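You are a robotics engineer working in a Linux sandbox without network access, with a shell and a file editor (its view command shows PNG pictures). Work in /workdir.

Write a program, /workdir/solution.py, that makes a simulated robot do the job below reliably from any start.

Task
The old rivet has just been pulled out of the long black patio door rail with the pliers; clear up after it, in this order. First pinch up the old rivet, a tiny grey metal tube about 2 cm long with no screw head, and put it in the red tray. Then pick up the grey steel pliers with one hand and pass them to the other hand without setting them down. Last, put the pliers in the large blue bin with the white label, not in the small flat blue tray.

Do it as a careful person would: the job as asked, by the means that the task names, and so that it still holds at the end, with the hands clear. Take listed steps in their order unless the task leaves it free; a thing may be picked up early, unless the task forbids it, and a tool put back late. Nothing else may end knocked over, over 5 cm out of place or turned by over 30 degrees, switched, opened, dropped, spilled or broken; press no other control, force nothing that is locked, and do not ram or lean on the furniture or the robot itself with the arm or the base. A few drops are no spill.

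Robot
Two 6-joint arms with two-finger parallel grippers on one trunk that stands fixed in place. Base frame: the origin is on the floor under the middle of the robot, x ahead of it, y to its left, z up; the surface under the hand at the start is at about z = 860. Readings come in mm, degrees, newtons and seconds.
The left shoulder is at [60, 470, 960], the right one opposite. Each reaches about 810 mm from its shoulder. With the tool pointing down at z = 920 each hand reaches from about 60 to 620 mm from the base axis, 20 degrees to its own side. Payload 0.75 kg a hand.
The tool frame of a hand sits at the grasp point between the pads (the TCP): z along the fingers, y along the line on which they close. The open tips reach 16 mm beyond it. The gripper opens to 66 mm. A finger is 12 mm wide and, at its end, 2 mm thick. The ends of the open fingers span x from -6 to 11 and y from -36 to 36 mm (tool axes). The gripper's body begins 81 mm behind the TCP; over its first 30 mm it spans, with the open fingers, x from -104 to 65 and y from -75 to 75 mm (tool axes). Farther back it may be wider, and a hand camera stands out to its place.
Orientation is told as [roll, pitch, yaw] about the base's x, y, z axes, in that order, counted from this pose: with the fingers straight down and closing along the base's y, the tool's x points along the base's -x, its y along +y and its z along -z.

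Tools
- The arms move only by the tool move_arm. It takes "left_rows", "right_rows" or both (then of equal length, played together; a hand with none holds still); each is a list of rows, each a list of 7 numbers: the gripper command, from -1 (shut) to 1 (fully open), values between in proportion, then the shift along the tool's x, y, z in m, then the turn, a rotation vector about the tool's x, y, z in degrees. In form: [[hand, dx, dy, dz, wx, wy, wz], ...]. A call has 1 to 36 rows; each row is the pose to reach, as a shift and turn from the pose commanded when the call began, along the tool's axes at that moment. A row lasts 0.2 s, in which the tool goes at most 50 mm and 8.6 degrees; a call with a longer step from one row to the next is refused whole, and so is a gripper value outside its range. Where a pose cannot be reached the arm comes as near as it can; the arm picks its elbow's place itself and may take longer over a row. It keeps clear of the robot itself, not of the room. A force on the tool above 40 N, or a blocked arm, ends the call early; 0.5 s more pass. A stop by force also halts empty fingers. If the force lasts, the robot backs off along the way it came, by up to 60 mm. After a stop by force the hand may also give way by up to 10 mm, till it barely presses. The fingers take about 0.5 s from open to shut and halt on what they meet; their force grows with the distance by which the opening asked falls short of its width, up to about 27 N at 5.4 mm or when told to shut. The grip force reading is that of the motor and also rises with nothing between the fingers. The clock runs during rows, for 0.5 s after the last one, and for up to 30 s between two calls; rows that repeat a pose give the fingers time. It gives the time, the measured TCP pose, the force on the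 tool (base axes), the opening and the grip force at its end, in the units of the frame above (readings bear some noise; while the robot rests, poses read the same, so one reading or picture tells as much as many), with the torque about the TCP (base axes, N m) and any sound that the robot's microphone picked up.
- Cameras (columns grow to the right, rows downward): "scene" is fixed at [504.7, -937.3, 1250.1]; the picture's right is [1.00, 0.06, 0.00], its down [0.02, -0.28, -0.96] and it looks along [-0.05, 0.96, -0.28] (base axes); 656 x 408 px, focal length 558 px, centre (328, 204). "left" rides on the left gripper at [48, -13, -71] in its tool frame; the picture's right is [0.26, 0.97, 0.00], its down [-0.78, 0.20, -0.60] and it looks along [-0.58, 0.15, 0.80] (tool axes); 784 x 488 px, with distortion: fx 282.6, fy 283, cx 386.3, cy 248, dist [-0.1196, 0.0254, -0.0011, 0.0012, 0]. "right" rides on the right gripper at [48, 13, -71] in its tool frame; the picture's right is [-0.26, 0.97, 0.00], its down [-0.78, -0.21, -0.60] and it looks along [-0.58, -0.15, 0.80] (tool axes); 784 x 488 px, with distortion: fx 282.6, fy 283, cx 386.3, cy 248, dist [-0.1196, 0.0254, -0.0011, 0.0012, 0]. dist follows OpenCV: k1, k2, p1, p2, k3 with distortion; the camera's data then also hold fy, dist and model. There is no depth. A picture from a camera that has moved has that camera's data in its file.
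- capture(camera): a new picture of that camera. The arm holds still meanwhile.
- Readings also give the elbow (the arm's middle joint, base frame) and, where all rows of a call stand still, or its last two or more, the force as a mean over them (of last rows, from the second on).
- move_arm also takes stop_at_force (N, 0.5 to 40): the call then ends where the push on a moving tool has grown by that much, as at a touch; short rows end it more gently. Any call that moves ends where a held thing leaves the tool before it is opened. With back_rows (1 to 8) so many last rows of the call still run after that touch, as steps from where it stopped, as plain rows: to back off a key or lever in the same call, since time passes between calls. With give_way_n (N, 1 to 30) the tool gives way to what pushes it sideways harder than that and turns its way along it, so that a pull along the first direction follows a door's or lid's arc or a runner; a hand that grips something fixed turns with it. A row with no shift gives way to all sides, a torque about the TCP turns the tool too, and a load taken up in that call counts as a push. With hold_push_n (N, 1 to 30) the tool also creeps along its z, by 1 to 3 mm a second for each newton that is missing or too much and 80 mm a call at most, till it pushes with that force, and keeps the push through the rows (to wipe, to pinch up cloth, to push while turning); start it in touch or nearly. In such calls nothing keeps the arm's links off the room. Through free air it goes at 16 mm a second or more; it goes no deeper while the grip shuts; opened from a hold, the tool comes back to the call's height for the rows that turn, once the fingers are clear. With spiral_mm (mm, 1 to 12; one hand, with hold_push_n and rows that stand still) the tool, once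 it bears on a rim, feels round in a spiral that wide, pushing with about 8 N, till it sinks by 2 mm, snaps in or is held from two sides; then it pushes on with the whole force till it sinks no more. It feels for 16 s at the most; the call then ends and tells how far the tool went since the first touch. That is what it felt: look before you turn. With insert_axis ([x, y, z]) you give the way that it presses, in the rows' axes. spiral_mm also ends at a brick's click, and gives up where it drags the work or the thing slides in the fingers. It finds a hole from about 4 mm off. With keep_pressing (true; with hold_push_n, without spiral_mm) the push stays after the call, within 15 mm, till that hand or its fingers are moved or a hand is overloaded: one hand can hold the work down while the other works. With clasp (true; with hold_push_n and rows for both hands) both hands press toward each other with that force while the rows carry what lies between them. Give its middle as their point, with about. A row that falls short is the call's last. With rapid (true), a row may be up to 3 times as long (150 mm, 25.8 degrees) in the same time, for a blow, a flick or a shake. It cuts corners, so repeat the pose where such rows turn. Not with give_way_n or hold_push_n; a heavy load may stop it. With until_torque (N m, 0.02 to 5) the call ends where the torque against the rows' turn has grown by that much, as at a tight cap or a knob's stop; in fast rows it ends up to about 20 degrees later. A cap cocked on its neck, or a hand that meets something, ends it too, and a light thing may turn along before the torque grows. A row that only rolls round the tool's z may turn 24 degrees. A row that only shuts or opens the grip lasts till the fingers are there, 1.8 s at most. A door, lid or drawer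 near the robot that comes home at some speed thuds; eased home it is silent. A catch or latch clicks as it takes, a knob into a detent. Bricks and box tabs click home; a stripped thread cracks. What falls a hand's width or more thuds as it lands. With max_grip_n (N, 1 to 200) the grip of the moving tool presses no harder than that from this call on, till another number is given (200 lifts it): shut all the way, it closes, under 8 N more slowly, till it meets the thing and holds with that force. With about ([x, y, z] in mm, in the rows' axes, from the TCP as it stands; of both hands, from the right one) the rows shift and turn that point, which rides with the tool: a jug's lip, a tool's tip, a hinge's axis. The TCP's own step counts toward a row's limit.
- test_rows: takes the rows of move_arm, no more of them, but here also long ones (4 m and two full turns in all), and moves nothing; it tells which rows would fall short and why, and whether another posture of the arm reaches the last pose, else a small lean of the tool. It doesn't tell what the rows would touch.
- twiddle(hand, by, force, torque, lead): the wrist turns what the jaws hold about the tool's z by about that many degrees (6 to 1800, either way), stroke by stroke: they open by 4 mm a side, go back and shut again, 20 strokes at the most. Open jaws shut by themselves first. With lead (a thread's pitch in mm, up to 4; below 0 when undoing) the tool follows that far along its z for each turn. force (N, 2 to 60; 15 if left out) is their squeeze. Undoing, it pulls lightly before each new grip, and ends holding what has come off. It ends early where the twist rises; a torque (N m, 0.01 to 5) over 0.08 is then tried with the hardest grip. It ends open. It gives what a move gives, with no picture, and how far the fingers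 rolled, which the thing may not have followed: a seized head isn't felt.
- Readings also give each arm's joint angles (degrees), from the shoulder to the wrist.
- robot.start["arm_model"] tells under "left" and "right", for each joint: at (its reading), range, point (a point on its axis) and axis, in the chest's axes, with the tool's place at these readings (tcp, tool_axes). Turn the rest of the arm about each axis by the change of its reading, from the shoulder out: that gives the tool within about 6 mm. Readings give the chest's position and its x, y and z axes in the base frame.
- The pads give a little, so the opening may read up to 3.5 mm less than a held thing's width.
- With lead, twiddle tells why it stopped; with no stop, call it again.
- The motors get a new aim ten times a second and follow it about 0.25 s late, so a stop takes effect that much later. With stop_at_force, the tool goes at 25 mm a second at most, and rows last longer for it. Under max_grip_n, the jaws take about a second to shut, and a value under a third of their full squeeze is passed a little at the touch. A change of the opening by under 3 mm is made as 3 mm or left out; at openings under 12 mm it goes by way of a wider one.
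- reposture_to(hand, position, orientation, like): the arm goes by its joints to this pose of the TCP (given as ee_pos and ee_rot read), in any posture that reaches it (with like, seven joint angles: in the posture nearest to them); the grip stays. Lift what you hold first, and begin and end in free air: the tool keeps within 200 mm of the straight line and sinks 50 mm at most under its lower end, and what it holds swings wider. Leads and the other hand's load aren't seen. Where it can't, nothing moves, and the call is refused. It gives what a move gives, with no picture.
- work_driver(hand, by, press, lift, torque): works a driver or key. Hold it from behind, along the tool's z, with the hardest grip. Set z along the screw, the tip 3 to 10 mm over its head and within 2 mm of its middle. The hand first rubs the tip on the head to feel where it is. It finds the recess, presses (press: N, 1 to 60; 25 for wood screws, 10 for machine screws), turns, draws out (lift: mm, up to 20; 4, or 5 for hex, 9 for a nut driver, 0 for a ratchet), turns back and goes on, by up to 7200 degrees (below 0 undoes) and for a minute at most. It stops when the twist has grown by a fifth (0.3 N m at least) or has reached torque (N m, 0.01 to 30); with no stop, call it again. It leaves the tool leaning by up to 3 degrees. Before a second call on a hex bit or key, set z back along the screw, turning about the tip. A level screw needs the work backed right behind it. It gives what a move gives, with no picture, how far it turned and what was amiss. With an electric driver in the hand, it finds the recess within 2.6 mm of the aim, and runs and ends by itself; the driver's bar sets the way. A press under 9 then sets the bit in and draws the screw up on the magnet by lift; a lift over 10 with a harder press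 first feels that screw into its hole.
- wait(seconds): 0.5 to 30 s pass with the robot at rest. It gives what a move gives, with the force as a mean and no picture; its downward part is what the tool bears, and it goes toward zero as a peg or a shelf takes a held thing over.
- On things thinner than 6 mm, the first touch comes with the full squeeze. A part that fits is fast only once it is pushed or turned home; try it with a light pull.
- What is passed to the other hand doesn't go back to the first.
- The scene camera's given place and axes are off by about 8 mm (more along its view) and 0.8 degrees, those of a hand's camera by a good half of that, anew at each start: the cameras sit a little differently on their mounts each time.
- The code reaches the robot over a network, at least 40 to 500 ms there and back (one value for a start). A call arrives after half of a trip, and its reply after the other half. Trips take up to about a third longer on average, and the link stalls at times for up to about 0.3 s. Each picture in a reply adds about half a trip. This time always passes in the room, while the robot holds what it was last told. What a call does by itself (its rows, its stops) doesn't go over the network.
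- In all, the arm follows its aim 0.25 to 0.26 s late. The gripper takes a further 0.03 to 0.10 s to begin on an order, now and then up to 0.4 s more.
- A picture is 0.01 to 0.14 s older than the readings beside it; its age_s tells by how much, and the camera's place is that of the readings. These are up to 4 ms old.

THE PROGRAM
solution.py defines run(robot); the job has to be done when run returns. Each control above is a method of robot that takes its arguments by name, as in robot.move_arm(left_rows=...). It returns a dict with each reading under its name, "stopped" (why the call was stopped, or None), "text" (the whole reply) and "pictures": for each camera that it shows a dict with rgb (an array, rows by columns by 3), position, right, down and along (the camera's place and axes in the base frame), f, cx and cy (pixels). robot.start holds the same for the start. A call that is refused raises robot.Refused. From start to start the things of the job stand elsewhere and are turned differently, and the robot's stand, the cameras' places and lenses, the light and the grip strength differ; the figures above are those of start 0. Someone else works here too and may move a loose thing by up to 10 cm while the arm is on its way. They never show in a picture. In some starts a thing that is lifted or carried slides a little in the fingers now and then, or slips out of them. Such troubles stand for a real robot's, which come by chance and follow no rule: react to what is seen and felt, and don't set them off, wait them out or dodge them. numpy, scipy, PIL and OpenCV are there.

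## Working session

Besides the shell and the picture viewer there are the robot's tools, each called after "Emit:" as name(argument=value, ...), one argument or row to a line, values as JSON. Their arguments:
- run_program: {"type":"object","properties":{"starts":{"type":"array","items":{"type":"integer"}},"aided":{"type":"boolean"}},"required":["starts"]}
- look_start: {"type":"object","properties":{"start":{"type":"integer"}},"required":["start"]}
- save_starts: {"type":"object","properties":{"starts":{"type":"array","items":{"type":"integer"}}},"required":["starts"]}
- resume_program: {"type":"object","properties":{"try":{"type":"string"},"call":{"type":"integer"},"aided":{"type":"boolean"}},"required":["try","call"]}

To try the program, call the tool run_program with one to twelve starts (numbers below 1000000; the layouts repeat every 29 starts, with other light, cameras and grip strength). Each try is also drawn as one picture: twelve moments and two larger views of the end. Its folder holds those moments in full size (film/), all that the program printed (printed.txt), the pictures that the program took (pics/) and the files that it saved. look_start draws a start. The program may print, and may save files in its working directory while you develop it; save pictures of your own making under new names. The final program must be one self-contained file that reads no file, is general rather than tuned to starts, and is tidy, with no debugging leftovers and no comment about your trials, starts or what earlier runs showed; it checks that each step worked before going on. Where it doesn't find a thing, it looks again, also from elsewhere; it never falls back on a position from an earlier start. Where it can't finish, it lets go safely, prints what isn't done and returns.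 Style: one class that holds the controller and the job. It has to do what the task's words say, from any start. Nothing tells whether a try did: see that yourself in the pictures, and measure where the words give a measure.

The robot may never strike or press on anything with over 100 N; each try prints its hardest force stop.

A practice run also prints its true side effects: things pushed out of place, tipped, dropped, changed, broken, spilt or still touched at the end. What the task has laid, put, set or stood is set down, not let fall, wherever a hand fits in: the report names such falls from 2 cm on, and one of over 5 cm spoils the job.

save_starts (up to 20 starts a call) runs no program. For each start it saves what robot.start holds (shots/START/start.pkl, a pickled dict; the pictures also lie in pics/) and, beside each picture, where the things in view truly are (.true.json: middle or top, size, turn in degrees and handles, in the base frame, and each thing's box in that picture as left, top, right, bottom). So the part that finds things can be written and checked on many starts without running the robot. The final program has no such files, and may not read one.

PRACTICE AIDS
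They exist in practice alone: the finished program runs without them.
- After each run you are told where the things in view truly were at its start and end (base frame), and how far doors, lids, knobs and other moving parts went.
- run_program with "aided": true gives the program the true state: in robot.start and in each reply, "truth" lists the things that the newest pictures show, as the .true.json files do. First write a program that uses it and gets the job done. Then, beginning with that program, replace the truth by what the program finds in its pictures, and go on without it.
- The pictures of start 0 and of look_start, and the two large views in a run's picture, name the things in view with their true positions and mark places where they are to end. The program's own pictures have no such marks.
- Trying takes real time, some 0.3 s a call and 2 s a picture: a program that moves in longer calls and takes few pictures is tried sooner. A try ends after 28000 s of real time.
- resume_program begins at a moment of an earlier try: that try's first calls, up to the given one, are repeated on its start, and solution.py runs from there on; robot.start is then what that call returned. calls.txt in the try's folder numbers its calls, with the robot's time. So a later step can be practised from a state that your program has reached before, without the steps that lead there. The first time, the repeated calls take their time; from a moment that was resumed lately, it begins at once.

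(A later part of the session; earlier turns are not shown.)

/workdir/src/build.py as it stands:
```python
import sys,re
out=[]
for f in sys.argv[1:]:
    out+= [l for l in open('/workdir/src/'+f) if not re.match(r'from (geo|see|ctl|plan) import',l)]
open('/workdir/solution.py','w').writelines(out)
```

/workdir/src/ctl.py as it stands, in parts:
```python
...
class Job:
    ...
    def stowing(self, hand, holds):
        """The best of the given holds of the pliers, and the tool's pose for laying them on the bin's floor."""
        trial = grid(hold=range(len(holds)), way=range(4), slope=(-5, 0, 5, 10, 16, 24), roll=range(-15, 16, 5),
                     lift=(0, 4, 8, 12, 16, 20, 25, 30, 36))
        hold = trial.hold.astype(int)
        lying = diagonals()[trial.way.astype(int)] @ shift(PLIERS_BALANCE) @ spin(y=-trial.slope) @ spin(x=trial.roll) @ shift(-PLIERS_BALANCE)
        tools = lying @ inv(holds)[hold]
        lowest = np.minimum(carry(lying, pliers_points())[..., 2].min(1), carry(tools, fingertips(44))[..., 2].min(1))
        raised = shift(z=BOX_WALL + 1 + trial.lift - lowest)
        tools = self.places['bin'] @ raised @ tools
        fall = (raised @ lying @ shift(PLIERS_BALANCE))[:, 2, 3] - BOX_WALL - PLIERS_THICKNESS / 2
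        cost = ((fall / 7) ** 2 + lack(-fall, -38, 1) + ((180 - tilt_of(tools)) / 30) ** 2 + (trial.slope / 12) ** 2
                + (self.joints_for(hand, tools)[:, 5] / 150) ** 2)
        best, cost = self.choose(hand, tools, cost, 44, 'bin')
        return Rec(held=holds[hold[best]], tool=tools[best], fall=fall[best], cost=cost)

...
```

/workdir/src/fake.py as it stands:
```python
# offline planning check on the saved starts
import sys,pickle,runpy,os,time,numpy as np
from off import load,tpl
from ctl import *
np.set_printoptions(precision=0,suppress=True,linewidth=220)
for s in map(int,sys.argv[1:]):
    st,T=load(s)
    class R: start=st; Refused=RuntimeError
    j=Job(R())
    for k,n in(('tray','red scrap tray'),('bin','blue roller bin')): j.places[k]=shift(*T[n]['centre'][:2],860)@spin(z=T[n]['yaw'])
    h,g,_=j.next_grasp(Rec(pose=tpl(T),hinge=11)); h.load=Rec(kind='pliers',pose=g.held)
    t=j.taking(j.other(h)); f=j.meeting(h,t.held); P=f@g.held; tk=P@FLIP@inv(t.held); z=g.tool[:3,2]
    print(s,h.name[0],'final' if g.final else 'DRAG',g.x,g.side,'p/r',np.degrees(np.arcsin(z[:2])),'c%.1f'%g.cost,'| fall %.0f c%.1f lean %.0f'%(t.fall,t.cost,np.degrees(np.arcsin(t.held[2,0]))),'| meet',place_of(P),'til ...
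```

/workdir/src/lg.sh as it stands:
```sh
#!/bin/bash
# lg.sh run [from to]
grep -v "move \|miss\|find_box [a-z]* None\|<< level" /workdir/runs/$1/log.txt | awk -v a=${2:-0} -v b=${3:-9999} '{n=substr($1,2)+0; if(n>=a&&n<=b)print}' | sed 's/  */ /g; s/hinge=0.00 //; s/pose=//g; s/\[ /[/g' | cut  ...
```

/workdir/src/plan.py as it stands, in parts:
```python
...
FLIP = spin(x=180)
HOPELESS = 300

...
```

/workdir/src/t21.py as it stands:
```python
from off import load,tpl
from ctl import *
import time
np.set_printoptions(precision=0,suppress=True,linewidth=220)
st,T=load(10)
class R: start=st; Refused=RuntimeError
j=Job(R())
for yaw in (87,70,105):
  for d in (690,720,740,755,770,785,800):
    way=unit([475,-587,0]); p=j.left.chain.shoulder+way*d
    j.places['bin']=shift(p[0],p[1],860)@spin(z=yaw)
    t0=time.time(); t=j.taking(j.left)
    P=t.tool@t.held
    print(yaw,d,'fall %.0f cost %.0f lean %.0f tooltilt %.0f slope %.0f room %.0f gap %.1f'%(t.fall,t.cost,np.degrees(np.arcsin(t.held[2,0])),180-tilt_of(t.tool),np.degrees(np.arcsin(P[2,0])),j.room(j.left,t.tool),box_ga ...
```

```bash
cd /workdir/src; sed -i 's/slope=(-5, 0, 5, 10, 16, 24)/slope=(-24, -17, -11, -5, 0, 5, 10)/; s/lift=(0, 4, 8, 12, 16, 20, 25, 30, 36))/lift=(0, 4, 8, 12, 16, 20, 25, 30, 36))/' ctl.py; python3 t21.py; python3 fake.py 0 7 10 12 20 25 3 | cut -c1-200
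```

```text
87 690 fall 23 cost 14 lean -36 tooltilt 26 slope 10 room 1 gap 7.8 0.1s
87 720 fall 29 cost 28 lean -36 tooltilt 36 slope -0 room 4 gap 3.7 0.1s
87 740 fall 38 cost 38 lean -36 tooltilt 41 slope -5 room 2 gap 5.0 0.1s
87 755 fall 37 cost 71 lean -32 tooltilt 44 slope -11 room -0 gap -4.6 0.1s
87 770 fall 42 cost 126 lean -32 tooltilt 49 slope -17 room -2 gap -9.2 0.1s
87 785 fall 42 cost 224 lean -36 tooltilt 54 slope -17 room -4 gap -18.7 0.1s
87 800 fall 43 cost 297 lean -36 tooltilt 61 slope -24 room -3 gap -24.3 0.1s
70 690 fall 23 cost 14 lean -36 tooltilt 26 slope 10 room 8 gap 7.8 0.1s
70 720 fall 30 cost 25 lean -28 tooltilt 33 slope -5 room 2 gap 5.7 0.1s
70 740 fall 37 cost 37 lean -28 tooltilt 39 slope -11 room 0 gap 4.8 0.1s
70 755 fall 37 cost 68 lean -32 tooltilt 43 slope -11 room -2 gap -2.1 0.1s
70 770 fall 41 cost 113 lean -32 tooltilt 49 slope -17 room -2 gap -7.0 0.1s
70 785 fall 43 cost 214 lean -32 tooltilt 56 slope -24 room 0 gap -19.2 0.1s
70 800 fall 39 cost 312 lean -36 tooltilt 61 slope -24 room -3 gap -28.6 0.1s
105 690 fall 23 cost 24 lean -36 tooltilt 31 slope 5 room 3 gap 2.5 0.1s
105 720 fall 33 cost 41 lean -36 tooltilt 41 slope -5 room -0 gap 1.2 0.1s
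105 740 fall 37 cost 71 lean -32 tooltilt 44 slope -11 room 2 gap -4.6 0.1s
105 755 fall 39 cost 111 lean -20 tooltilt 46 slope -24 room -1 gap -9.8 0.1s
105 770 fall 42 cost 219 lean -32 tooltilt 51 slope -17 room -5 gap -14.5 0.1s
105 785 fall 43 cost 313 lean -36 tooltilt 62 slope -24 room 0 gap -27.3 0.1s
105 800 fall 43 cost 746 lean -36 tooltilt 62 slope -24 room -14 gap -27.3 0.1s
0 r final -76.0 1.0 p/r [-5.  0.] c0.5 | fall 21 c13.1 lean -32 | meet [ 480.  -16. 1081.] tilt 20 [ 28.  36.  76. 125.  75.  71.] [  35.   37.   72.  115.   62. -119.] room 63 60
7 r final -76.0 -1.0 p/r [0. 0.] c0.0 | fall 25 c17.6 lean -28 | meet [ 402.  -23. 1079.] tilt 10 [ 43.   6. 112. 136.  49.  25.] [  38.   36.   78.  116.   78. -120.] room 72 63
10 r final -76.0 -1.0 p/r [-20.  12.] c1.7 | fall 23 c13.8 lean -36 | meet [ 444.  -16. 1081.] tilt 20 [ 40.  28. 101. 149.  86.  14.] [  35.   41.   66.  112.   77. -113.] room 45 49
12 r final -76.0 1.0 p/r [-20.  -4.] c1.1 | fall 29 c27.9 lean -36 | meet [ 400.  -16. 1081.] tilt 20 [ 37.  29.  98. 146.  87.  52.] [  41.   27.   92.  127.   65. -133.] room 52 77
20 r final -76.0 1.0 p/r [0. 0.] c0.3 | fall 23 c13.8 lean -36 | meet [ 404.   44. 1081.] tilt 20 [ 43.  21.  98. 144.  58.  47.] [  32.   29.   89.  112.   83. -121.] room 56 77
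25 r final -76.0 1.0 p/r [0. 0.] c0.2 | fall 21 c11.5 lean -28 | meet [ 442.  -23. 1079.] tilt 10 [ 33.  16.  97. 124.  53.  64.] [  35.   42.   66.  114.   77. -114.] room 90 49
3 r final -76.0 1.0 p/r [  0. -16.] c1.7 | fall 13 c9.0 lean -24 | meet [ 402.  -23. 1079.] tilt 10 [ 36.  11. 105. 129.  52.  59.] [  38.   34.   78.  112.   75. -118.] room 87 65
```

```bash
cd /workdir/src; sed -i 's/HOPELESS = 300/HOPELESS = 130/' plan.py; python3 build.py geo.py see.py plan.py ctl.py dbg.py; python3 -c "import ast;ast.parse(open('/workdir/solution.py').read())"
```

```text
(no output)
```

Emit:
run_program(
  starts=[10,101,102,103,105,107,108,109],
)

```text
start 10: the program ran to its end; ended at 204 s after 80 calls; force stops 0; side effects: none; picture: runs/013_start10/film.png
truly, at the start (base frame, mm): old hollow rivet middle [370.0, -80.0, 862.0], turned -90.0 degrees; red scrap tray middle [448.0, -328.0, 875.0], turned -169.0 degrees; slip-joint pliers middle [667.0, -270.0, 866.0], turned -97.0 degrees; blue roller bin middle [518.0, -41.0, 890.0], turned 85.0 degrees; old slotted screw middle [379.0, 104.0, 898.0], turned 0.0 degrees; worn door roller middle [369.0, 142.0, 896.0], turned -91.0 degrees; worn wheel at the rail's vice end middle [359.0, 163.0, 897.0], turned to 0.0 degrees (shut 0.0, open 360.0); driver chuck middle [353.0, -378.0, 885.0], turned to -0.0 degrees (shut 0.0, open 360.0); torque collar middle [352.0, -406.0, 885.0], turned to 80.0 degrees (shut 0.0, open 240.0); driver trigger middle [389.0, -444.0, 885.0], slid to -0.0 (shut 0.0, open 8.0); direction switch middle [319.0, -456.0, 885.0], slid to 14.0 (shut 0.0, open 14.0); cordless driver middle [399.0, -470.0, 885.0], turned 86.0 degrees; orange front battery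 latch middle [493.0, -448.0, 885.0], turned to -0.0 degrees (shut 0.0, open 7.0); orange-latched battery middle [483.0, -476.0, 885.0], turned 86.0 degrees; deck board offcut middle [388.0, 284.0, 872.0], turned -90.0 degrees; pliers handle middle [690.0, -284.0, 864.0], turned to 11.0 degrees (shut 0.0, open 26.0)
truly, at the end (base frame, mm): old hollow rivet middle [449.0, -329.0, 866.0], turned -72.0 degrees; red scrap tray middle [448.0, -328.0, 875.0], turned -169.0 degrees; slip-joint pliers middle [545.0, 23.0, 869.0], turned 138.0 degrees; blue roller bin middle [553.0, 21.0, 890.0], turned 85.0 degrees; driver chuck middle [353.0, -378.0, 885.0], turned to -0.0 degrees (shut 0.0, open 360.0); torque collar middle [352.0, -406.0, 885.0], turned to 80.0 degrees (shut 0.0, open 240.0); direction switch middle [319.0, -456.0, 885.0], slid to 14.0 (shut 0.0, open 14.0); driver trigger middle [389.0, -444.0, 885.0], slid to -0.0 (shut 0.0, open 8.0); deck board offcut middle [388.0, 284.0, 872.0], turned -90.0 degrees; cordless driver middle [399.0, -470.0, 885.0], turned 86.0 degrees; patio door rail middle [379.0, 520.0, 898.0], turned -90.0 degrees; worn door roller middle [369.0, 142.0, 896.0], turned -91.0 degrees; orange front battery latch middle [493.0, -448.0, 885.0], turned to -0.0 degrees (shut 0.0, open 7.0); orange-latched battery middle [483.0, -476.0, 885.0], turned 86.0 degrees; old slotted screw middle [379.0, 104.0, 898.0], turned 0.0 degrees
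truly, parts that move: worn wheel at the rail's vice end turns from 0 (shut) to 360 (open) degrees: 0 at the start, 0 to 0 on the way, 0 at the end; driver chuck turns from 0 (shut) to 360 (open) degrees: -0 at the start, -0 to -0 on the way, -0 at the end; torque collar turns from 0 (shut) to 240 (open) degrees: 80 at the start, 80 to 80 on the way, 80 at the end; driver trigger slides from 0 (shut) to 8 (open) mm: -0 at the start, -0 to -0 on the way, -0 at the end; direction switch slides from 0 (shut) to 14 (open) mm: 14 at the start, 14 to 14 on the way, 14 at the end; orange front battery latch turns from 0 (shut) to 7 (open) degrees: -0 at the start, -0 to -0 on the way, -0 at the end; pliers handle turns from 0 (shut) to 26 (open) degrees: 11 at the start, -0 to 11 on the way, 0 at the end; nylon roller wheel turns from 0 (shut) to 360 (open) degrees: -0 at the start, -0 to -0 on the way, -0 at the end
Done: put the rivet in the red tray
Done: pass the pliers to the other hand
Done: put the pliers in the blue bin
Done: take the hands clear

start 101: the program ran to its end; ended at 420 s after 142 calls; force stops 2, the hardest at 40 N; side effects: none; picture: runs/013_start101/film.png
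truly, at the start (base frame, mm): old hollow rivet middle [370.0, -30.0, 862.0], turned -90.0 degrees; red scrap tray middle [406.0, -142.0, 875.0], turned 90.0 degrees; slip-joint pliers middle [669.0, -371.0, 866.0], turned 142.0 degrees; blue roller bin middle [530.0, 50.0, 890.0], turned -90.0 degrees; old slotted screw middle [379.0, 154.0, 898.0], turned 0.0 degrees; worn door roller middle [369.0, 192.0, 896.0], turned -91.0 degrees; worn wheel at the rail's vice end middle [359.0, 213.0, 897.0], turned to 0.0 degrees (shut 0.0, open 360.0); driver chuck middle [353.0, -328.0, 885.0], turned to -0.0 degrees (shut 0.0, open 360.0); torque collar middle [352.0, -356.0, 885.0], turned to 80.0 degrees (shut 0.0, open 240.0); direction switch middle [319.0, -406.0, 885.0], slid to 14.0 (shut 0.0, open 14.0); driver trigger middle [389.0, -394.0, 885.0], slid to -0.0 (shut 0.0, open 8.0); cordless driver middle [399.0, -420.0, 885.0], turned 86.0 degrees; orange front battery latch middle [493.0, -398.0, 885.0], turned to -0.0 degrees (shut 0.0, open 7.0); deck board offcut middle [388.0, 334.0, 872.0], turned -90.0 degrees; orange-latched battery middle [483.0, -426.0, 885.0], turned 86.0 degrees
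truly, at the end (base frame, mm): old hollow rivet middle [406.0, -142.0, 866.0], turned -50.0 degrees; red scrap tray middle [406.0, -142.0, 875.0], turned 90.0 degrees; slip-joint pliers middle [541.0, 52.0, 880.0], turned 149.0 degrees; blue roller bin middle [530.0, 50.0, 890.0], turned -90.0 degrees; direction switch middle [319.0, -406.0, 885.0], slid to 14.0 (shut 0.0, open 14.0); torque collar middle [352.0, -356.0, 885.0], turned to 80.0 degrees (shut 0.0, open 240.0); driver chuck middle [353.0, -328.0, 885.0], turned to -0.0 degrees (shut 0.0, open 360.0); cordless driver middle [399.0, -420.0, 885.0], turned 86.0 degrees; driver trigger middle [389.0, -394.0, 885.0], slid to -0.0 (shut 0.0, open 8.0); deck board offcut middle [388.0, 334.0, 872.0], turned -90.0 degrees; worn wheel at the rail's vice end middle [359.0, 213.0, 897.0], turned to 0.0 degrees (shut 0.0, open 360.0); worn door roller middle [369.0, 192.0, 896.0], turned -91.0 degrees; old slotted screw middle [379.0, 154.0, 898.0], turned 0.0 degrees; orange front battery latch middle [493.0, -398.0, 885.0], turned to -0.0 degrees (shut 0.0, open 7.0); patio door rail middle [379.0, 570.0, 898.0], turned -90.0 degrees; orange-latched battery middle [483.0, -426.0, 885.0], turned 86.0 degrees
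truly, parts that move: worn wheel at the rail's vice end turns from 0 (shut) to 360 (open) degrees: 0 at the start, 0 to 0 on the way, 0 at the end; driver chuck turns from 0 (shut) to 360 (open) degrees: -0 at the start, -0 to -0 on the way, -0 at the end; torque collar turns from 0 (shut) to 240 (open) degrees: 80 at the start, 80 to 80 on the way, 80 at the end; direction switch slides from 0 (shut) to 14 (open) mm: 14 at the start, 14 to 14 on the way, 14 at the end; driver trigger slides from 0 (shut) to 8 (open) mm: -0 at the start, -0 to -0 on the way, -0 at the end; orange front battery latch turns from 0 (shut) to 7 (open) degrees: -0 at the start, -0 to -0 on the way, -0 at the end; nylon roller wheel turns from 0 (shut) to 360 (open) degrees: -0 at the start, -0 to -0 on the way, -0 at the end; steel roller wheel turns from 0 (shut) to 360 (open) degrees: -0 at the start, -0 to -0 on the way, -0 at the end
Trying again: stopped in row 6 (right hand): the force on the tool passed its limit at 40 N (the readings are from after the stop); the commanded pose is now the measured one.
Trying again: stopped in row 4 (right hand): the force on the tool passed its limit at 40 N (the readings are from after the stop); the commanded pose is now the measured one.
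Giving up: the pliers were not found.
Done: put the rivet in the red tray
Done: pass the pliers to the other hand
Not done: put the pliers in the blue bin
Done: take the hands clear

start 102: the program ran to its end; ended at 176 s after 71 calls; force stops 0; side effects: none; picture: runs/013_start102/film.png
truly, at the start (base frame, mm): old hollow rivet middle [370.0, -30.0, 862.0], turned -90.0 degrees; red scrap tray middle [442.0, -238.0, 875.0], turned -89.0 degrees; slip-joint pliers middle [620.0, -257.0, 866.0], turned -34.0 degrees; blue roller bin middle [529.0, 112.0, 890.0], turned 3.0 degrees; old slotted screw middle [379.0, 154.0, 898.0], turned 0.0 degrees; worn door roller middle [369.0, 192.0, 896.0], turned -91.0 degrees; worn wheel at the rail's vice end middle [359.0, 213.0, 897.0], turned to 0.0 degrees (shut 0.0, open 360.0); driver chuck middle [353.0, -328.0, 885.0], turned to -0.0 degrees (shut 0.0, open 360.0); torque collar middle [352.0, -356.0, 885.0], turned to 80.0 degrees (shut 0.0, open 240.0); deck board offcut middle [388.0, 334.0, 872.0], turned -90.0 degrees; direction switch middle [319.0, -406.0, 885.0], slid to 14.0 (shut 0.0, open 14.0); driver trigger middle [389.0, -394.0, 885.0], slid to -0.0 (shut 0.0, open 8.0); cordless driver middle [399.0, -420.0, 885.0], turned 86.0 degrees; orange-latched battery middle [483.0, -426.0, 885.0], turned 86.0 degrees
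truly, at the end (base frame, mm): old hollow rivet middle [439.0, -236.0, 866.0], turned -58.0 degrees; red scrap tray middle [442.0, -238.0, 875.0], turned -89.0 degrees; slip-joint pliers middle [521.0, 113.0, 869.0], turned 130.0 degrees; blue roller bin middle [529.0, 112.0, 890.0], turned 3.0 degrees; direction switch middle [319.0, -406.0, 885.0], slid to 14.0 (shut 0.0, open 14.0); torque collar middle [352.0, -356.0, 885.0], turned to 80.0 degrees (shut 0.0, open 240.0); driver chuck middle [353.0, -328.0, 885.0], turned to -0.0 degrees (shut 0.0, open 360.0); cordless driver middle [399.0, -420.0, 885.0], turned 86.0 degrees; driver trigger middle [389.0, -394.0, 885.0], slid to -0.0 (shut 0.0, open 8.0); deck board offcut middle [388.0, 334.0, 872.0], turned -90.0 degrees; patio door rail middle [379.0, 570.0, 898.0], turned -90.0 degrees; orange front battery latch middle [493.0, -398.0, 885.0], turned to -0.0 degrees (shut 0.0, open 7.0); orange-latched battery middle [483.0, -426.0, 885.0], turned 86.0 degrees; orange rear battery latch middle [489.0, -454.0, 885.0], turned to -0.0 degrees (shut 0.0, open 7.0); pliers handle middle [527.0, 130.0, 871.0], turned to 0.0 degrees (shut 0.0, open 26.0)
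truly, parts that move: worn wheel at the rail's vice end turns from 0 (shut) to 360 (open) degrees: 0 at the start, 0 to 0 on the way, 0 at the end; driver chuck turns from 0 (shut) to 360 (open) degrees: -0 at the start, -0 to -0 on the way, -0 at the end; torque collar turns from 0 (shut) to 240 (open) degrees: 80 at the start, 80 to 80 on the way, 80 at the end; direction switch slides from 0 (shut) to 14 (open) mm: 14 at the start, 14 to 14 on the way, 14 at the end; driver trigger slides from 0 (shut) to 8 (open) mm: -0 at the start, -0 to -0 on the way, -0 at the end; pliers handle turns from 0 (shut) to 26 (open) degrees: 11 at the start, -0 to 11.6 on the way, 0 at the end; nylon roller wheel turns from 0 (shut) to 360 (open) degrees: -0 at the start, -0 to -0 on the way, -0 at the end; orange front battery latch turns from 0 (shut) to 7 (open) degrees: -0 at the start, -0 to -0 on the way, -0 at the end
Done: put the rivet in the red tray
Done: pass the pliers to the other hand
Done: put the pliers in the blue bin
Done: take the hands clear

start 103: the program ran to its end; ended at 308 s after 117 calls; force stops 0; side effects: none; picture: runs/013_start103/film.png
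truly, at the start (base frame, mm): old hollow rivet middle [420.0, -30.0, 862.0], turned -90.0 degrees; red scrap tray middle [467.0, -136.0, 875.0], turned -105.0 degrees; slip-joint pliers middle [727.0, -268.0, 866.0], turned 130.0 degrees; blue roller bin middle [580.0, 50.0, 890.0], turned -90.0 degrees; old slotted screw middle [429.0, 154.0, 898.0], turned 0.0 degrees; worn door roller middle [419.0, 192.0, 896.0], turned -91.0 degrees; worn wheel at the rail's vice end middle [409.0, 213.0, 897.0], turned to 0.0 degrees (shut 0.0, open 360.0); driver chuck middle [403.0, -328.0, 885.0], turned to -0.0 degrees (shut 0.0, open 360.0); torque collar middle [402.0, -356.0, 885.0], turned to 80.0 degrees (shut 0.0, open 240.0); direction switch middle [369.0, -406.0, 885.0], slid to 14.0 (shut 0.0, open 14.0); driver trigger middle [439.0, -394.0, 885.0], slid to -0.0 (shut 0.0, open 8.0); cordless driver middle [449.0, -420.0, 885.0], turned 86.0 degrees; deck board offcut middle [438.0, 334.0, 872.0], turned -90.0 degrees; orange front battery latch middle [543.0, -398.0, 885.0], turned to -0.0 degrees (shut 0.0, open 7.0); orange-latched battery middle [533.0, -426.0, 885.0], turned 86.0 degrees
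truly, at the end (base frame, mm): old hollow rivet middle [512.0, -213.0, 866.0], turned 117.0 degrees; red scrap tray middle [508.0, -215.0, 875.0], turned -105.0 degrees; slip-joint pliers middle [574.0, 49.0, 869.0], turned 143.0 degrees; blue roller bin middle [580.0, 50.0, 890.0], turned -90.0 degrees; direction switch middle [369.0, -406.0, 885.0], slid to 14.0 (shut 0.0, open 14.0); torque collar middle [402.0, -356.0, 885.0], turned to 80.0 degrees (shut 0.0, open 240.0); driver chuck middle [403.0, -328.0, 885.0], turned to -0.0 degrees (shut 0.0, open 360.0); cordless driver middle [449.0, -420.0, 885.0], turned 86.0 degrees; driver trigger middle [439.0, -394.0, 885.0], slid to -0.0 (shut 0.0, open 8.0); deck board offcut middle [438.0, 334.0, 872.0], turned -90.0 degrees; patio door rail middle [429.0, 570.0, 898.0], turned -90.0 degrees; orange front battery latch middle [543.0, -398.0, 885.0], turned to -0.0 degrees (shut 0.0, open 7.0); orange-latched battery middle [533.0, -426.0, 885.0], turned 86.0 degrees
truly, parts that move: worn wheel at the rail's vice end turns from 0 (shut) to 360 (open) degrees: 0 at the start, 0 to 0 on the way, 0 at the end; driver chuck turns from 0 (shut) to 360 (open) degrees: -0 at the start, -0 to -0 on the way, -0 at the end; torque collar turns from 0 (shut) to 240 (open) degrees: 80 at the start, 80 to 80 on the way, 80 at the end; direction switch slides from 0 (shut) to 14 (open) mm: 14 at the start, 14 to 14 on the way, 14 at the end; driver trigger slides from 0 (shut) to 8 (open) mm: -0 at the start, -0 to -0 on the way, -0 at the end; orange front battery latch turns from 0 (shut) to 7 (open) degrees: -0 at the start, -0 to -0 on the way, -0 at the end; nylon roller wheel turns from 0 (shut) to 360 (open) degrees: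 -0 at the start, -0 to -0 on the way, -0 at the end; pliers handle turns from 0 (shut) to 26 (open) degrees: 11 at the start, -0 to 26 on the way, -0 at the end
Trying again: the pliers slipped out of the right hand.
Done: put the rivet in the red tray
Done: pass the pliers to the other hand
Done: put the pliers in the blue bin
Done: take the hands clear

start 105: the program ran to its end; ended at 197 s after 77 calls; force stops 0; side effects: none; picture: runs/013_start105/film.png
truly, at the start (base frame, mm): old hollow rivet middle [370.0, -30.0, 862.0], turned -90.0 degrees; red scrap tray middle [385.0, -186.0, 875.0], turned 76.0 degrees; slip-joint pliers middle [597.0, -274.0, 866.0], turned 11.0 degrees; blue roller bin middle [492.0, 36.0, 890.0], turned 93.0 degrees; driver chuck middle [353.0, -328.0, 885.0], turned to -0.0 degrees (shut 0.0, open 360.0); old slotted screw middle [379.0, 154.0, 898.0], turned 0.0 degrees; torque collar middle [352.0, -356.0, 885.0], turned to 80.0 degrees (shut 0.0, open 240.0); worn wheel at the rail's vice end middle [359.0, 213.0, 897.0], turned to 0.0 degrees (shut 0.0, open 360.0); driver trigger middle [389.0, -394.0, 885.0], slid to -0.0 (shut 0.0, open 8.0); direction switch middle [319.0, -406.0, 885.0], slid to 14.0 (shut 0.0, open 14.0); cordless driver middle [399.0, -420.0, 885.0], turned 86.0 degrees; orange front battery latch middle [493.0, -398.0, 885.0], turned to -0.0 degrees (shut 0.0, open 7.0); orange-latched battery middle [483.0, -426.0, 885.0], turned 86.0 degrees; pliers handle middle [604.0, -248.0, 864.0], turned to 11.0 degrees (shut 0.0, open 26.0); deck board offcut middle [388.0, 334.0, 872.0], turned -90.0 degrees
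truly, at the end (base frame, mm): old hollow rivet middle [385.0, -186.0, 866.0], turned -48.0 degrees; red scrap tray middle [385.0, -186.0, 875.0], turned 76.0 degrees; slip-joint pliers middle [484.0, 36.0, 869.0], turned 146.0 degrees; blue roller bin middle [492.0, 35.0, 890.0], turned 93.0 degrees; direction switch middle [319.0, -406.0, 885.0], slid to 14.0 (shut 0.0, open 14.0); torque collar middle [352.0, -356.0, 885.0], turned to 80.0 degrees (shut 0.0, open 240.0); driver chuck middle [353.0, -328.0, 885.0], turned to -0.0 degrees (shut 0.0, open 360.0); cordless driver middle [399.0, -420.0, 885.0], turned 86.0 degrees; driver trigger middle [389.0, -394.0, 885.0], slid to -0.0 (shut 0.0, open 8.0); worn wheel at the rail's vice end middle [359.0, 213.0, 897.0], turned to 0.0 degrees (shut 0.0, open 360.0); deck board offcut middle [388.0, 334.0, 872.0], turned -90.0 degrees; worn door roller middle [369.0, 192.0, 896.0], turned -91.0 degrees; old slotted screw middle [379.0, 154.0, 898.0], turned 0.0 degrees; orange front battery latch middle [493.0, -398.0, 885.0], turned to -0.0 degrees (shut 0.0, open 7.0); orange-latched battery middle [483.0, -426.0, 885.0], turned 86.0 degrees; patio door rail middle [379.0, 570.0, 898.0], turned -90.0 degrees
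truly, parts that move: driver chuck turns from 0 (shut) to 360 (open) degrees: -0 at the start, -0 to -0 on the way, -0 at the end; torque collar turns from 0 (shut) to 240 (open) degrees: 80 at the start, 80 to 80 on the way, 80 at the end; worn wheel at the rail's vice end turns from 0 (shut) to 360 (open) degrees: 0 at the start, 0 to 0 on the way, 0 at the end; driver trigger slides from 0 (shut) to 8 (open) mm: -0 at the start, -0 to -0 on the way, -0 at the end; direction switch slides from 0 (shut) to 14 (open) mm: 14 at the start, 14 to 14 on the way, 14 at the end; orange front battery latch turns from 0 (shut) to 7 (open) degrees: -0 at the start, -0 to -0 on the way, -0 at the end; pliers handle turns from 0 (shut) to 26 (open) degrees: 11 at the start, -0 to 11 on the way, -0 at the end; nylon roller wheel turns from 0 (shut) to 360 (open) degrees: -0 at the start, -0 to -0 on the way, -0 at the end
Done: put the rivet in the red tray
Done: pass the pliers to the other hand
Done: put the pliers in the blue bin
Done: take the hands clear

start 107: the program ran to its end; ended at 219 s after 79 calls; force stops 0; side effects: none; picture: runs/013_start107/film.png
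truly, at the start (base frame, mm): old hollow rivet middle [370.0, -30.0, 862.0], turned -90.0 degrees; red scrap tray middle [367.0, -150.0, 875.0], turned 87.0 degrees; slip-joint pliers middle [579.0, -252.0, 866.0], turned 174.0 degrees; blue roller bin middle [562.0, 18.0, 890.0], turned 171.0 degrees; old slotted screw middle [379.0, 154.0, 898.0], turned 0.0 degrees; worn door roller middle [369.0, 192.0, 896.0], turned -91.0 degrees; worn wheel at the rail's vice end middle [359.0, 213.0, 897.0], turned to 0.0 degrees (shut 0.0, open 360.0); driver chuck middle [353.0, -328.0, 885.0], turned to -0.0 degrees (shut 0.0, open 360.0); torque collar middle [352.0, -356.0, 885.0], turned to 80.0 degrees (shut 0.0, open 240.0); direction switch middle [319.0, -406.0, 885.0], slid to 14.0 (shut 0.0, open 14.0); driver trigger middle [389.0, -394.0, 885.0], slid to -0.0 (shut 0.0, open 8.0); cordless driver middle [399.0, -420.0, 885.0], turned 86.0 degrees; deck board offcut middle [388.0, 334.0, 872.0], turned -90.0 degrees; pliers handle middle [565.0, -275.0, 864.0], turned to 11.0 degrees (shut 0.0, open 26.0); orange front battery latch middle [493.0, -398.0, 885.0], turned to -0.0 degrees (shut 0.0, open 7.0); orange-latched battery middle [483.0, -426.0, 885.0], turned 86.0 degrees
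truly, at the end (base frame, mm): old hollow rivet middle [372.0, -131.0, 866.0], turned -43.0 degrees; red scrap tray middle [373.0, -131.0, 875.0], turned 88.0 degrees; slip-joint pliers middle [555.0, 21.0, 869.0], turned 117.0 degrees; blue roller bin middle [562.0, 18.0, 890.0], turned 171.0 degrees; direction switch middle [319.0, -406.0, 885.0], slid to 14.0 (shut 0.0, open 14.0); torque collar middle [352.0, -356.0, 885.0], turned to 80.0 degrees (shut 0.0, open 240.0); driver chuck middle [353.0, -328.0, 885.0], turned to -0.0 degrees (shut 0.0, open 360.0); cordless driver middle [399.0, -420.0, 885.0], turned 86.0 degrees; driver trigger middle [389.0, -394.0, 885.0], slid to -0.0 (shut 0.0, open 8.0); deck board offcut middle [388.0, 334.0, 872.0], turned -90.0 degrees; orange front battery latch middle [493.0, -398.0, 885.0], turned to -0.0 degrees (shut 0.0, open 7.0); orange-latched battery middle [483.0, -426.0, 885.0], turned 86.0 degrees; patio door rail middle [379.0, 570.0, 898.0], turned -90.0 degrees
truly, parts that move: worn wheel at the rail's vice end turns from 0 (shut) to 360 (open) degrees: 0 at the start, 0 to 0 on the way, 0 at the end; driver chuck turns from 0 (shut) to 360 (open) degrees: -0 at the start, -0 to -0 on the way, -0 at the end; torque collar turns from 0 (shut) to 240 (open) degrees: 80 at the start, 80 to 80 on the way, 80 at the end; direction switch slides from 0 (shut) to 14 (open) mm: 14 at the start, 14 to 14 on the way, 14 at the end; driver trigger slides from 0 (shut) to 8 (open) mm: -0 at the start, -0 to -0 on the way, -0 at the end; pliers handle turns from 0 (shut) to 26 (open) degrees: 11 at the start, -0 to 26 on the way, -0 at the end; orange front battery latch turns from 0 (shut) to 7 (open) degrees: -0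 at the start, -0 to -0 on the way, -0 at the end; steel roller wheel turns from 0 (shut) to 360 (open) degrees: -0 at the start, -0 to -0 on the way, -0 at the end
Done: put the rivet in the red tray
Done: pass the pliers to the other hand
Done: put the pliers in the blue bin
Done: take the hands clear

start 108: the program ran to its end; ended at 175 s after 75 calls; force stops 0; side effects: none; picture: runs/013_start108/film.png
truly, at the start (base frame, mm): old hollow rivet middle [370.0, -80.0, 862.0], turned -90.0 degrees; red scrap tray middle [429.0, -291.0, 875.0], turned -86.0 degrees; slip-joint pliers middle [700.0, -278.0, 866.0], turned -112.0 degrees; blue roller bin middle [534.0, 79.0, 890.0], turned 84.0 degrees; old slotted screw middle [379.0, 104.0, 898.0], turned 0.0 degrees; worn door roller middle [369.0, 142.0, 896.0], turned -91.0 degrees; worn wheel at the rail's vice end middle [359.0, 163.0, 897.0], turned to 0.0 degrees (shut 0.0, open 360.0); driver chuck middle [353.0, -378.0, 885.0], turned to -0.0 degrees (shut 0.0, open 360.0); deck board offcut middle [388.0, 284.0, 872.0], turned -90.0 degrees; torque collar middle [352.0, -406.0, 885.0], turned to 80.0 degrees (shut 0.0, open 240.0); direction switch middle [319.0, -456.0, 885.0], slid to 14.0 (shut 0.0, open 14.0); driver trigger middle [389.0, -444.0, 885.0], slid to -0.0 (shut 0.0, open 8.0); cordless driver middle [399.0, -470.0, 885.0], turned 86.0 degrees; orange-latched battery middle [483.0, -476.0, 885.0], turned 86.0 degrees
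truly, at the end (base frame, mm): old hollow rivet middle [429.0, -292.0, 866.0], turned -71.0 degrees; red scrap tray middle [429.0, -291.0, 875.0], turned -86.0 degrees; slip-joint pliers middle [533.0, 72.0, 869.0], turned 135.0 degrees; blue roller bin middle [535.0, 77.0, 890.0], turned 84.0 degrees; driver chuck middle [353.0, -378.0, 885.0], turned to -0.0 degrees (shut 0.0, open 360.0); torque collar middle [352.0, -406.0, 885.0], turned to 80.0 degrees (shut 0.0, open 240.0); direction switch middle [319.0, -456.0, 885.0], slid to 14.0 (shut 0.0, open 14.0); driver trigger middle [389.0, -444.0, 885.0], slid to -0.0 (shut 0.0, open 8.0); deck board offcut middle [388.0, 284.0, 872.0], turned -90.0 degrees; cordless driver middle [399.0, -470.0, 885.0], turned 86.0 degrees; patio door rail middle [379.0, 520.0, 898.0], turned -90.0 degrees; orange front battery latch middle [493.0, -448.0, 885.0], turned to -0.0 degrees (shut 0.0, open 7.0); orange-latched battery middle [483.0, -476.0, 885.0], turned 86.0 degrees; orange rear battery latch middle [489.0, -504.0, 885.0], turned to -0.0 degrees (shut 0.0, open 7.0)
truly, parts that move: worn wheel at the rail's vice end turns from 0 (shut) to 360 (open) degrees: 0 at the start, 0 to 0 on the way, 0 at the end; driver chuck turns from 0 (shut) to 360 (open) degrees: -0 at the start, -0 to -0 on the way, -0 at the end; torque collar turns from 0 (shut) to 240 (open) degrees: 80 at the start, 80 to 80 on the way, 80 at the end; direction switch slides from 0 (shut) to 14 (open) mm: 14 at the start, 14 to 14 on the way, 14 at the end; driver trigger slides from 0 (shut) to 8 (open) mm: -0 at the start, -0 to -0 on the way, -0 at the end; nylon roller wheel turns from 0 (shut) to 360 (open) degrees: -0 at the start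, -0 to -0 on the way, -0 at the end; steel roller wheel turns from 0 (shut) to 360 (open) degrees: -0 at the start, -0 to -0 on the way, -0 at the end; orange front battery latch turns from 0 (shut) to 7 (open) degrees: -0 at the start, -0 to -0 on the way, -0 at the end
Done: put the rivet in the red tray
Done: pass the pliers to the other hand
Done: put the pliers in the blue bin
Done: take the hands clear

start 109: the program ran to its end; ended at 205 s after 76 calls; force stops 0; side effects: none; picture: runs/013_start109/film.png
truly, at the start (base frame, mm): old hollow rivet middle [370.0, -80.0, 862.0], turned -90.0 degrees; red scrap tray middle [451.0, -180.0, 875.0], turned 177.0 degrees; slip-joint pliers middle [579.0, -377.0, 866.0], turned 112.0 degrees; blue roller bin middle [541.0, 6.0, 890.0], turned 178.0 degrees; old slotted screw middle [379.0, 104.0, 898.0], turned 0.0 degrees; worn door roller middle [369.0, 142.0, 896.0], turned -91.0 degrees; worn wheel at the rail's vice end middle [359.0, 163.0, 897.0], turned to 0.0 degrees (shut 0.0, open 360.0); driver chuck middle [353.0, -378.0, 885.0], turned to -0.0 degrees (shut 0.0, open 360.0); torque collar middle [352.0, -406.0, 885.0], turned to 80.0 degrees (shut 0.0, open 240.0); deck board offcut middle [388.0, 284.0, 872.0], turned -90.0 degrees; driver trigger middle [389.0, -444.0, 885.0], slid to -0.0 (shut 0.0, open 8.0); direction switch middle [319.0, -456.0, 885.0], slid to 14.0 (shut 0.0, open 14.0); cordless driver middle [399.0, -470.0, 885.0], turned 86.0 degrees; orange front battery latch middle [493.0, -448.0, 885.0], turned to -0.0 degrees (shut 0.0, open 7.0); pliers handle middle [553.0, -375.0, 864.0], turned to 11.0 degrees (shut 0.0, open 26.0); orange-latched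 battery middle [483.0, -476.0, 885.0], turned 86.0 degrees
truly, at the end (base frame, mm): old hollow rivet middle [451.0, -178.0, 866.0], turned -53.0 degrees; red scrap tray middle [451.0, -180.0, 875.0], turned 177.0 degrees; slip-joint pliers middle [531.0, 9.0, 869.0], turned 123.0 degrees; blue roller bin middle [541.0, 6.0, 890.0], turned 178.0 degrees; driver chuck middle [353.0, -378.0, 885.0], turned to -0.0 degrees (shut 0.0, open 360.0); torque collar middle [352.0, -406.0, 885.0], turned to 80.0 degrees (shut 0.0, open 240.0); direction switch middle [319.0, -456.0, 885.0], slid to 14.0 (shut 0.0, open 14.0); driver trigger middle [389.0, -444.0, 885.0], slid to -0.0 (shut 0.0, open 8.0); cordless driver middle [399.0, -470.0, 885.0], turned 86.0 degrees; deck board offcut middle [388.0, 284.0, 872.0], turned -90.0 degrees; patio door rail middle [379.0, 520.0, 898.0], turned -90.0 degrees; orange front battery latch middle [493.0, -448.0, 885.0], turned to -0.0 degrees (shut 0.0, open 7.0); orange-latched battery middle [483.0, -476.0, 885.0], turned 86.0 degrees; orange rear battery latch middle [489.0, -504.0, 885.0], turned to -0.0 degrees (shut 0.0, open 7.0)
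truly, parts that move: worn wheel at the rail's vice end turns from 0 (shut) to 360 (open) degrees: 0 at the start, 0 to 0 on the way, 0 at the end; driver chuck turns from 0 (shut) to 360 (open) degrees: -0 at the start, -0 to -0 on the way, -0 at the end; torque collar turns from 0 (shut) to 240 (open) degrees: 80 at the start, 80 to 80 on the way, 80 at the end; driver trigger slides from 0 (shut) to 8 (open) mm: -0 at the start, -0 to -0 on the way, -0 at the end; direction switch slides from 0 (shut) to 14 (open) mm: 14 at the start, 14 to 14 on the way, 14 at the end; orange front battery latch turns from 0 (shut) to 7 (open) degrees: -0 at the start, -0 to -0 on the way, -0 at the end; pliers handle turns from 0 (shut) to 26 (open) degrees: 11 at the start, -0 to 26 on the way, -0 at the end; nylon roller wheel turns from 0 (shut) to 360 (open) degrees: -0 at the start, -0 to -0 on the way, -0 at the end
Done: put the rivet in the red tray
Done: pass the pliers to the other hand
Done: put the pliers in the blue bin
Done: take the hands clear
```

```bash
cd /workdir/src; W=200 ./lg.sh 013_start101 20 90 | grep -v "find_box tray\|<< stowing 6[56]"
```

```text
[21] << bring None
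[22] >> locate_rivet
[25] find_box bin {<[524.1 58.5 858.1] [0.1 0.1 92.8]> shown=0.71 fit=0.80 gain=8.15 score=0.65}
[25] speck_in_tray True
[25] << locate_rivet <[409.2 -143.7 859.1] [0. -0. 93.8]>
[25] << persist True
[25] >> persist 3
[25] >> locate_box bin left
[28] find_box bin {<[555.4 48.9 860.4] [-1. -1.2 88.6]> shown=0.86 fit=0.71 gain=9.91 score=0.82}
[28] << locate_box None
[28] << persist True
[28] >> persist 30
[28] >> locate_pliers
[31] find_pliers {<[628.5 -341.3 862.7] [-0.9 0.2 140.2]> hinge=11.12 shown=0.87 fit=0.85 gain=13.69}
[31] << locate_pliers {<[628.5 -341.3 862.7] [-0.9 0.2 140.2]> hinge=11.12 shown=0.87 fit=0.85 gain=13.69}
[31] >> grasp_pliers {<[628.5 -341.3 862.7] [-0.9 0.2 140.2]> hinge=11.12 shown=0.87 fit=0.85 gain=13.69}
[31] << pliers_grasp {final=False x=10.00 side=0.00 tool=<[12.5 -2.3 13. ] [172. -40. 180.]> held=<[10.9 0. 22.2] [180. 40. 180.]> opening=54.00 cost=140697.51}
[31] << pliers_grasp {final=True x=-76.00 side=1.00 tool=<[6.8 1.1 13.3] [-176. -15. -180.]> held=<[-71.9 -8.3 -6.4] [176.3 14.6 165.7]> opening=24.00 cost=0.73}
[34] find_pliers {<[618. -341.6 860.6] [-0.9 0.1 140.1]> hinge=10.84 shown=0.99 fit=0.94 gain=39.70}
[37] find_pliers {<[617.4 -341.4 861. ] [-0.8 0.1 140. ]> hinge=11.04 shown=0.84 fit=0.85 gain=36.68}
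[39] << touch None
[40] << seize 6.20 True
[40] << grasp_pliers None
[40] << stowing 6.20 {held=<[29. -0. -9.] [180. 32. 0.]> tool=<[522.2 23.4 901.3] [180. 32. -144.4]> fall=27.28 cost=26.36}
[40] >> pass_pliers right
[40] << meeting <[505.1 -46.6 1142.6] [-29.6 -61.5 -61. ]>
[42] STOP stopped in row 6 (right hand): the force on the tool passed its limit at 40 N (the readings are from after the stop); the commanded pose is now the measured one | right joints allow a turn a
[42] PRINT Trying again: stopped in row 6 (right hand): the force on the tool passed its limit at 40 N (the readings are from after the stop); the commanded pose is now the measured one.
[42] << stowing 6.20 {held=<[29. -0. -9.] [180. 32. 0.]> tool=<[522.2 23.4 901.3] [180. 32. -144.4]> fall=27.28 cost=26.36}
[42] >> pass_pliers right
[42] << meeting <[505.1 -46.6 1142.6] [-29.6 -61.5 -61. ]>
[44] STOP stopped in row 4 (right hand): the force on the tool passed its limit at 40 N (the readings are from after the stop); the commanded pose is now the measured one | right joints allow a turn a
[44] PRINT Trying again: stopped in row 4 (right hand): the force on the tool passed its limit at 40 N (the readings are from after the stop); the commanded pose is now the measured one.
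[44] << stowing 6.20 {held=<[29. -0. -9.] [180. 32. 0.]> tool=<[522.2 23.4 901.3] [180. 32. -144.4]> fall=27.28 cost=26.36}
[44] >> pass_pliers right
[44] << meeting <[505.1 -46.6 1142.6] [-29.6 -61.5 -61. ]>
[49] find_held_pliers {<[444.3 -29.3 1047.2] [-20.5 75.5 71.2]> hinge=24.43 shown=0.78 fit=0.72 gain=10.74}
[49] find_held_pliers {<[443.9 -31.5 1048.3] [-17.9 74.1 73.2]> hinge=25.23 shown=0.79 fit=0.75 gain=11.75}
[53] find_held_pliers {<[442.5 -32.7 1053.3] [-14.6 74.6 77.1]> hinge=23.70 shown=0.80 fit=0.73 gain=13.50}
[55] find_held_pliers {<[444.3 -31.6 1052.1] [-17.8 76.4 72.5]> hinge=22.67 shown=0.74 fit=0.77 gain=14.83}
[57] find_held_pliers {<[445.3 -35. 1052.6] [-16.6 76.4 73.2]> hinge=23.02 shown=0.76 fit=0.76 gain=15.37}
[59] << seize 25.60 True
[60] << pass_pliers None
[60] >> stow_pliers left
[61] >> bring left bin (150, 110, 80)
[61] << stowing 25.60 {held=<[27.1 -0. 0.4] [180. 16. 0.]> tool=<[520.1 69.1 891.3] [174.8 15.9 140.2]> fall=17.10 cost=8.15}
[65] << stowing 25.60 {held=<[27.1 -0. 0.4] [180. 16. 0.]> tool=<[520.1 69.1 891.3] [174.8 15.9 140.2]> fall=17.10 cost=8.15}
[67] << stowing 25.60 {held=<[27.1 -0. 0.4] [180. 16. 0.]> tool=<[520.1 69.1 891.3] [174.8 15.9 140.2]> fall=17.10 cost=8.15}
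[69] >> locate_box bin left
[73] find_box bin {<[544.5 49.9 856.6] [1.5 0.4 93.2]> shown=0.88 fit=0.62 gain=5.49 score=0.72}
[73] << locate_box None
[73] << stowing 25.60 {held=<[27.1 -0. 0.4] [180. 16. 0.]> tool=<[515.9 72.6 889.1] [174.9 10.9 144.8]> fall=12.95 cost=4.42}
[76] << stowing 25.40 {held=<[27.1 -0. 0.4] [180. 16. 0.]> tool=<[515.9 72.6 889.1] [174.9 10.9 144.8]> fall=12.95 cost=4.27}
[78] << stowing 25.40 {held=<[27.1 -0. 0.4] [180. 16. 0.]> tool=<[515.9 72.6 889.1] [174.9 10.9 144.8]> fall=12.95 cost=4.27}
[80] >> locate_box bin left
[84] find_box bin {<[549.2 51.3 860.6] [0.1 -0. 93.4]> shown=0.87 fit=0.63 gain=6.24 score=0.73}
[84] << locate_box None
[84] << stowing 25.40 {held=<[27.1 -0. 0.4] [180. 16. 0.]> tool=<[516.3 72.4 889.8] [174.9 10.9 145. ]> fall=12.95 cost=4.34}
[87] << stowing 25.40 {held=<[27.1 -0. 0.4] [180. 16. 0.]> tool=<[516.3 72.4 889.8] [174.9 10.9 145. ]> fall=12.95 cost=4.23}
[89] << stowing 25.40 {held=<[27.1 -0. 0.4] [180. 16. 0.]> tool=<[516.3 72.4 889.8] [174.9 10.9 145. ]> fall=12.95 cost=4.23}
```

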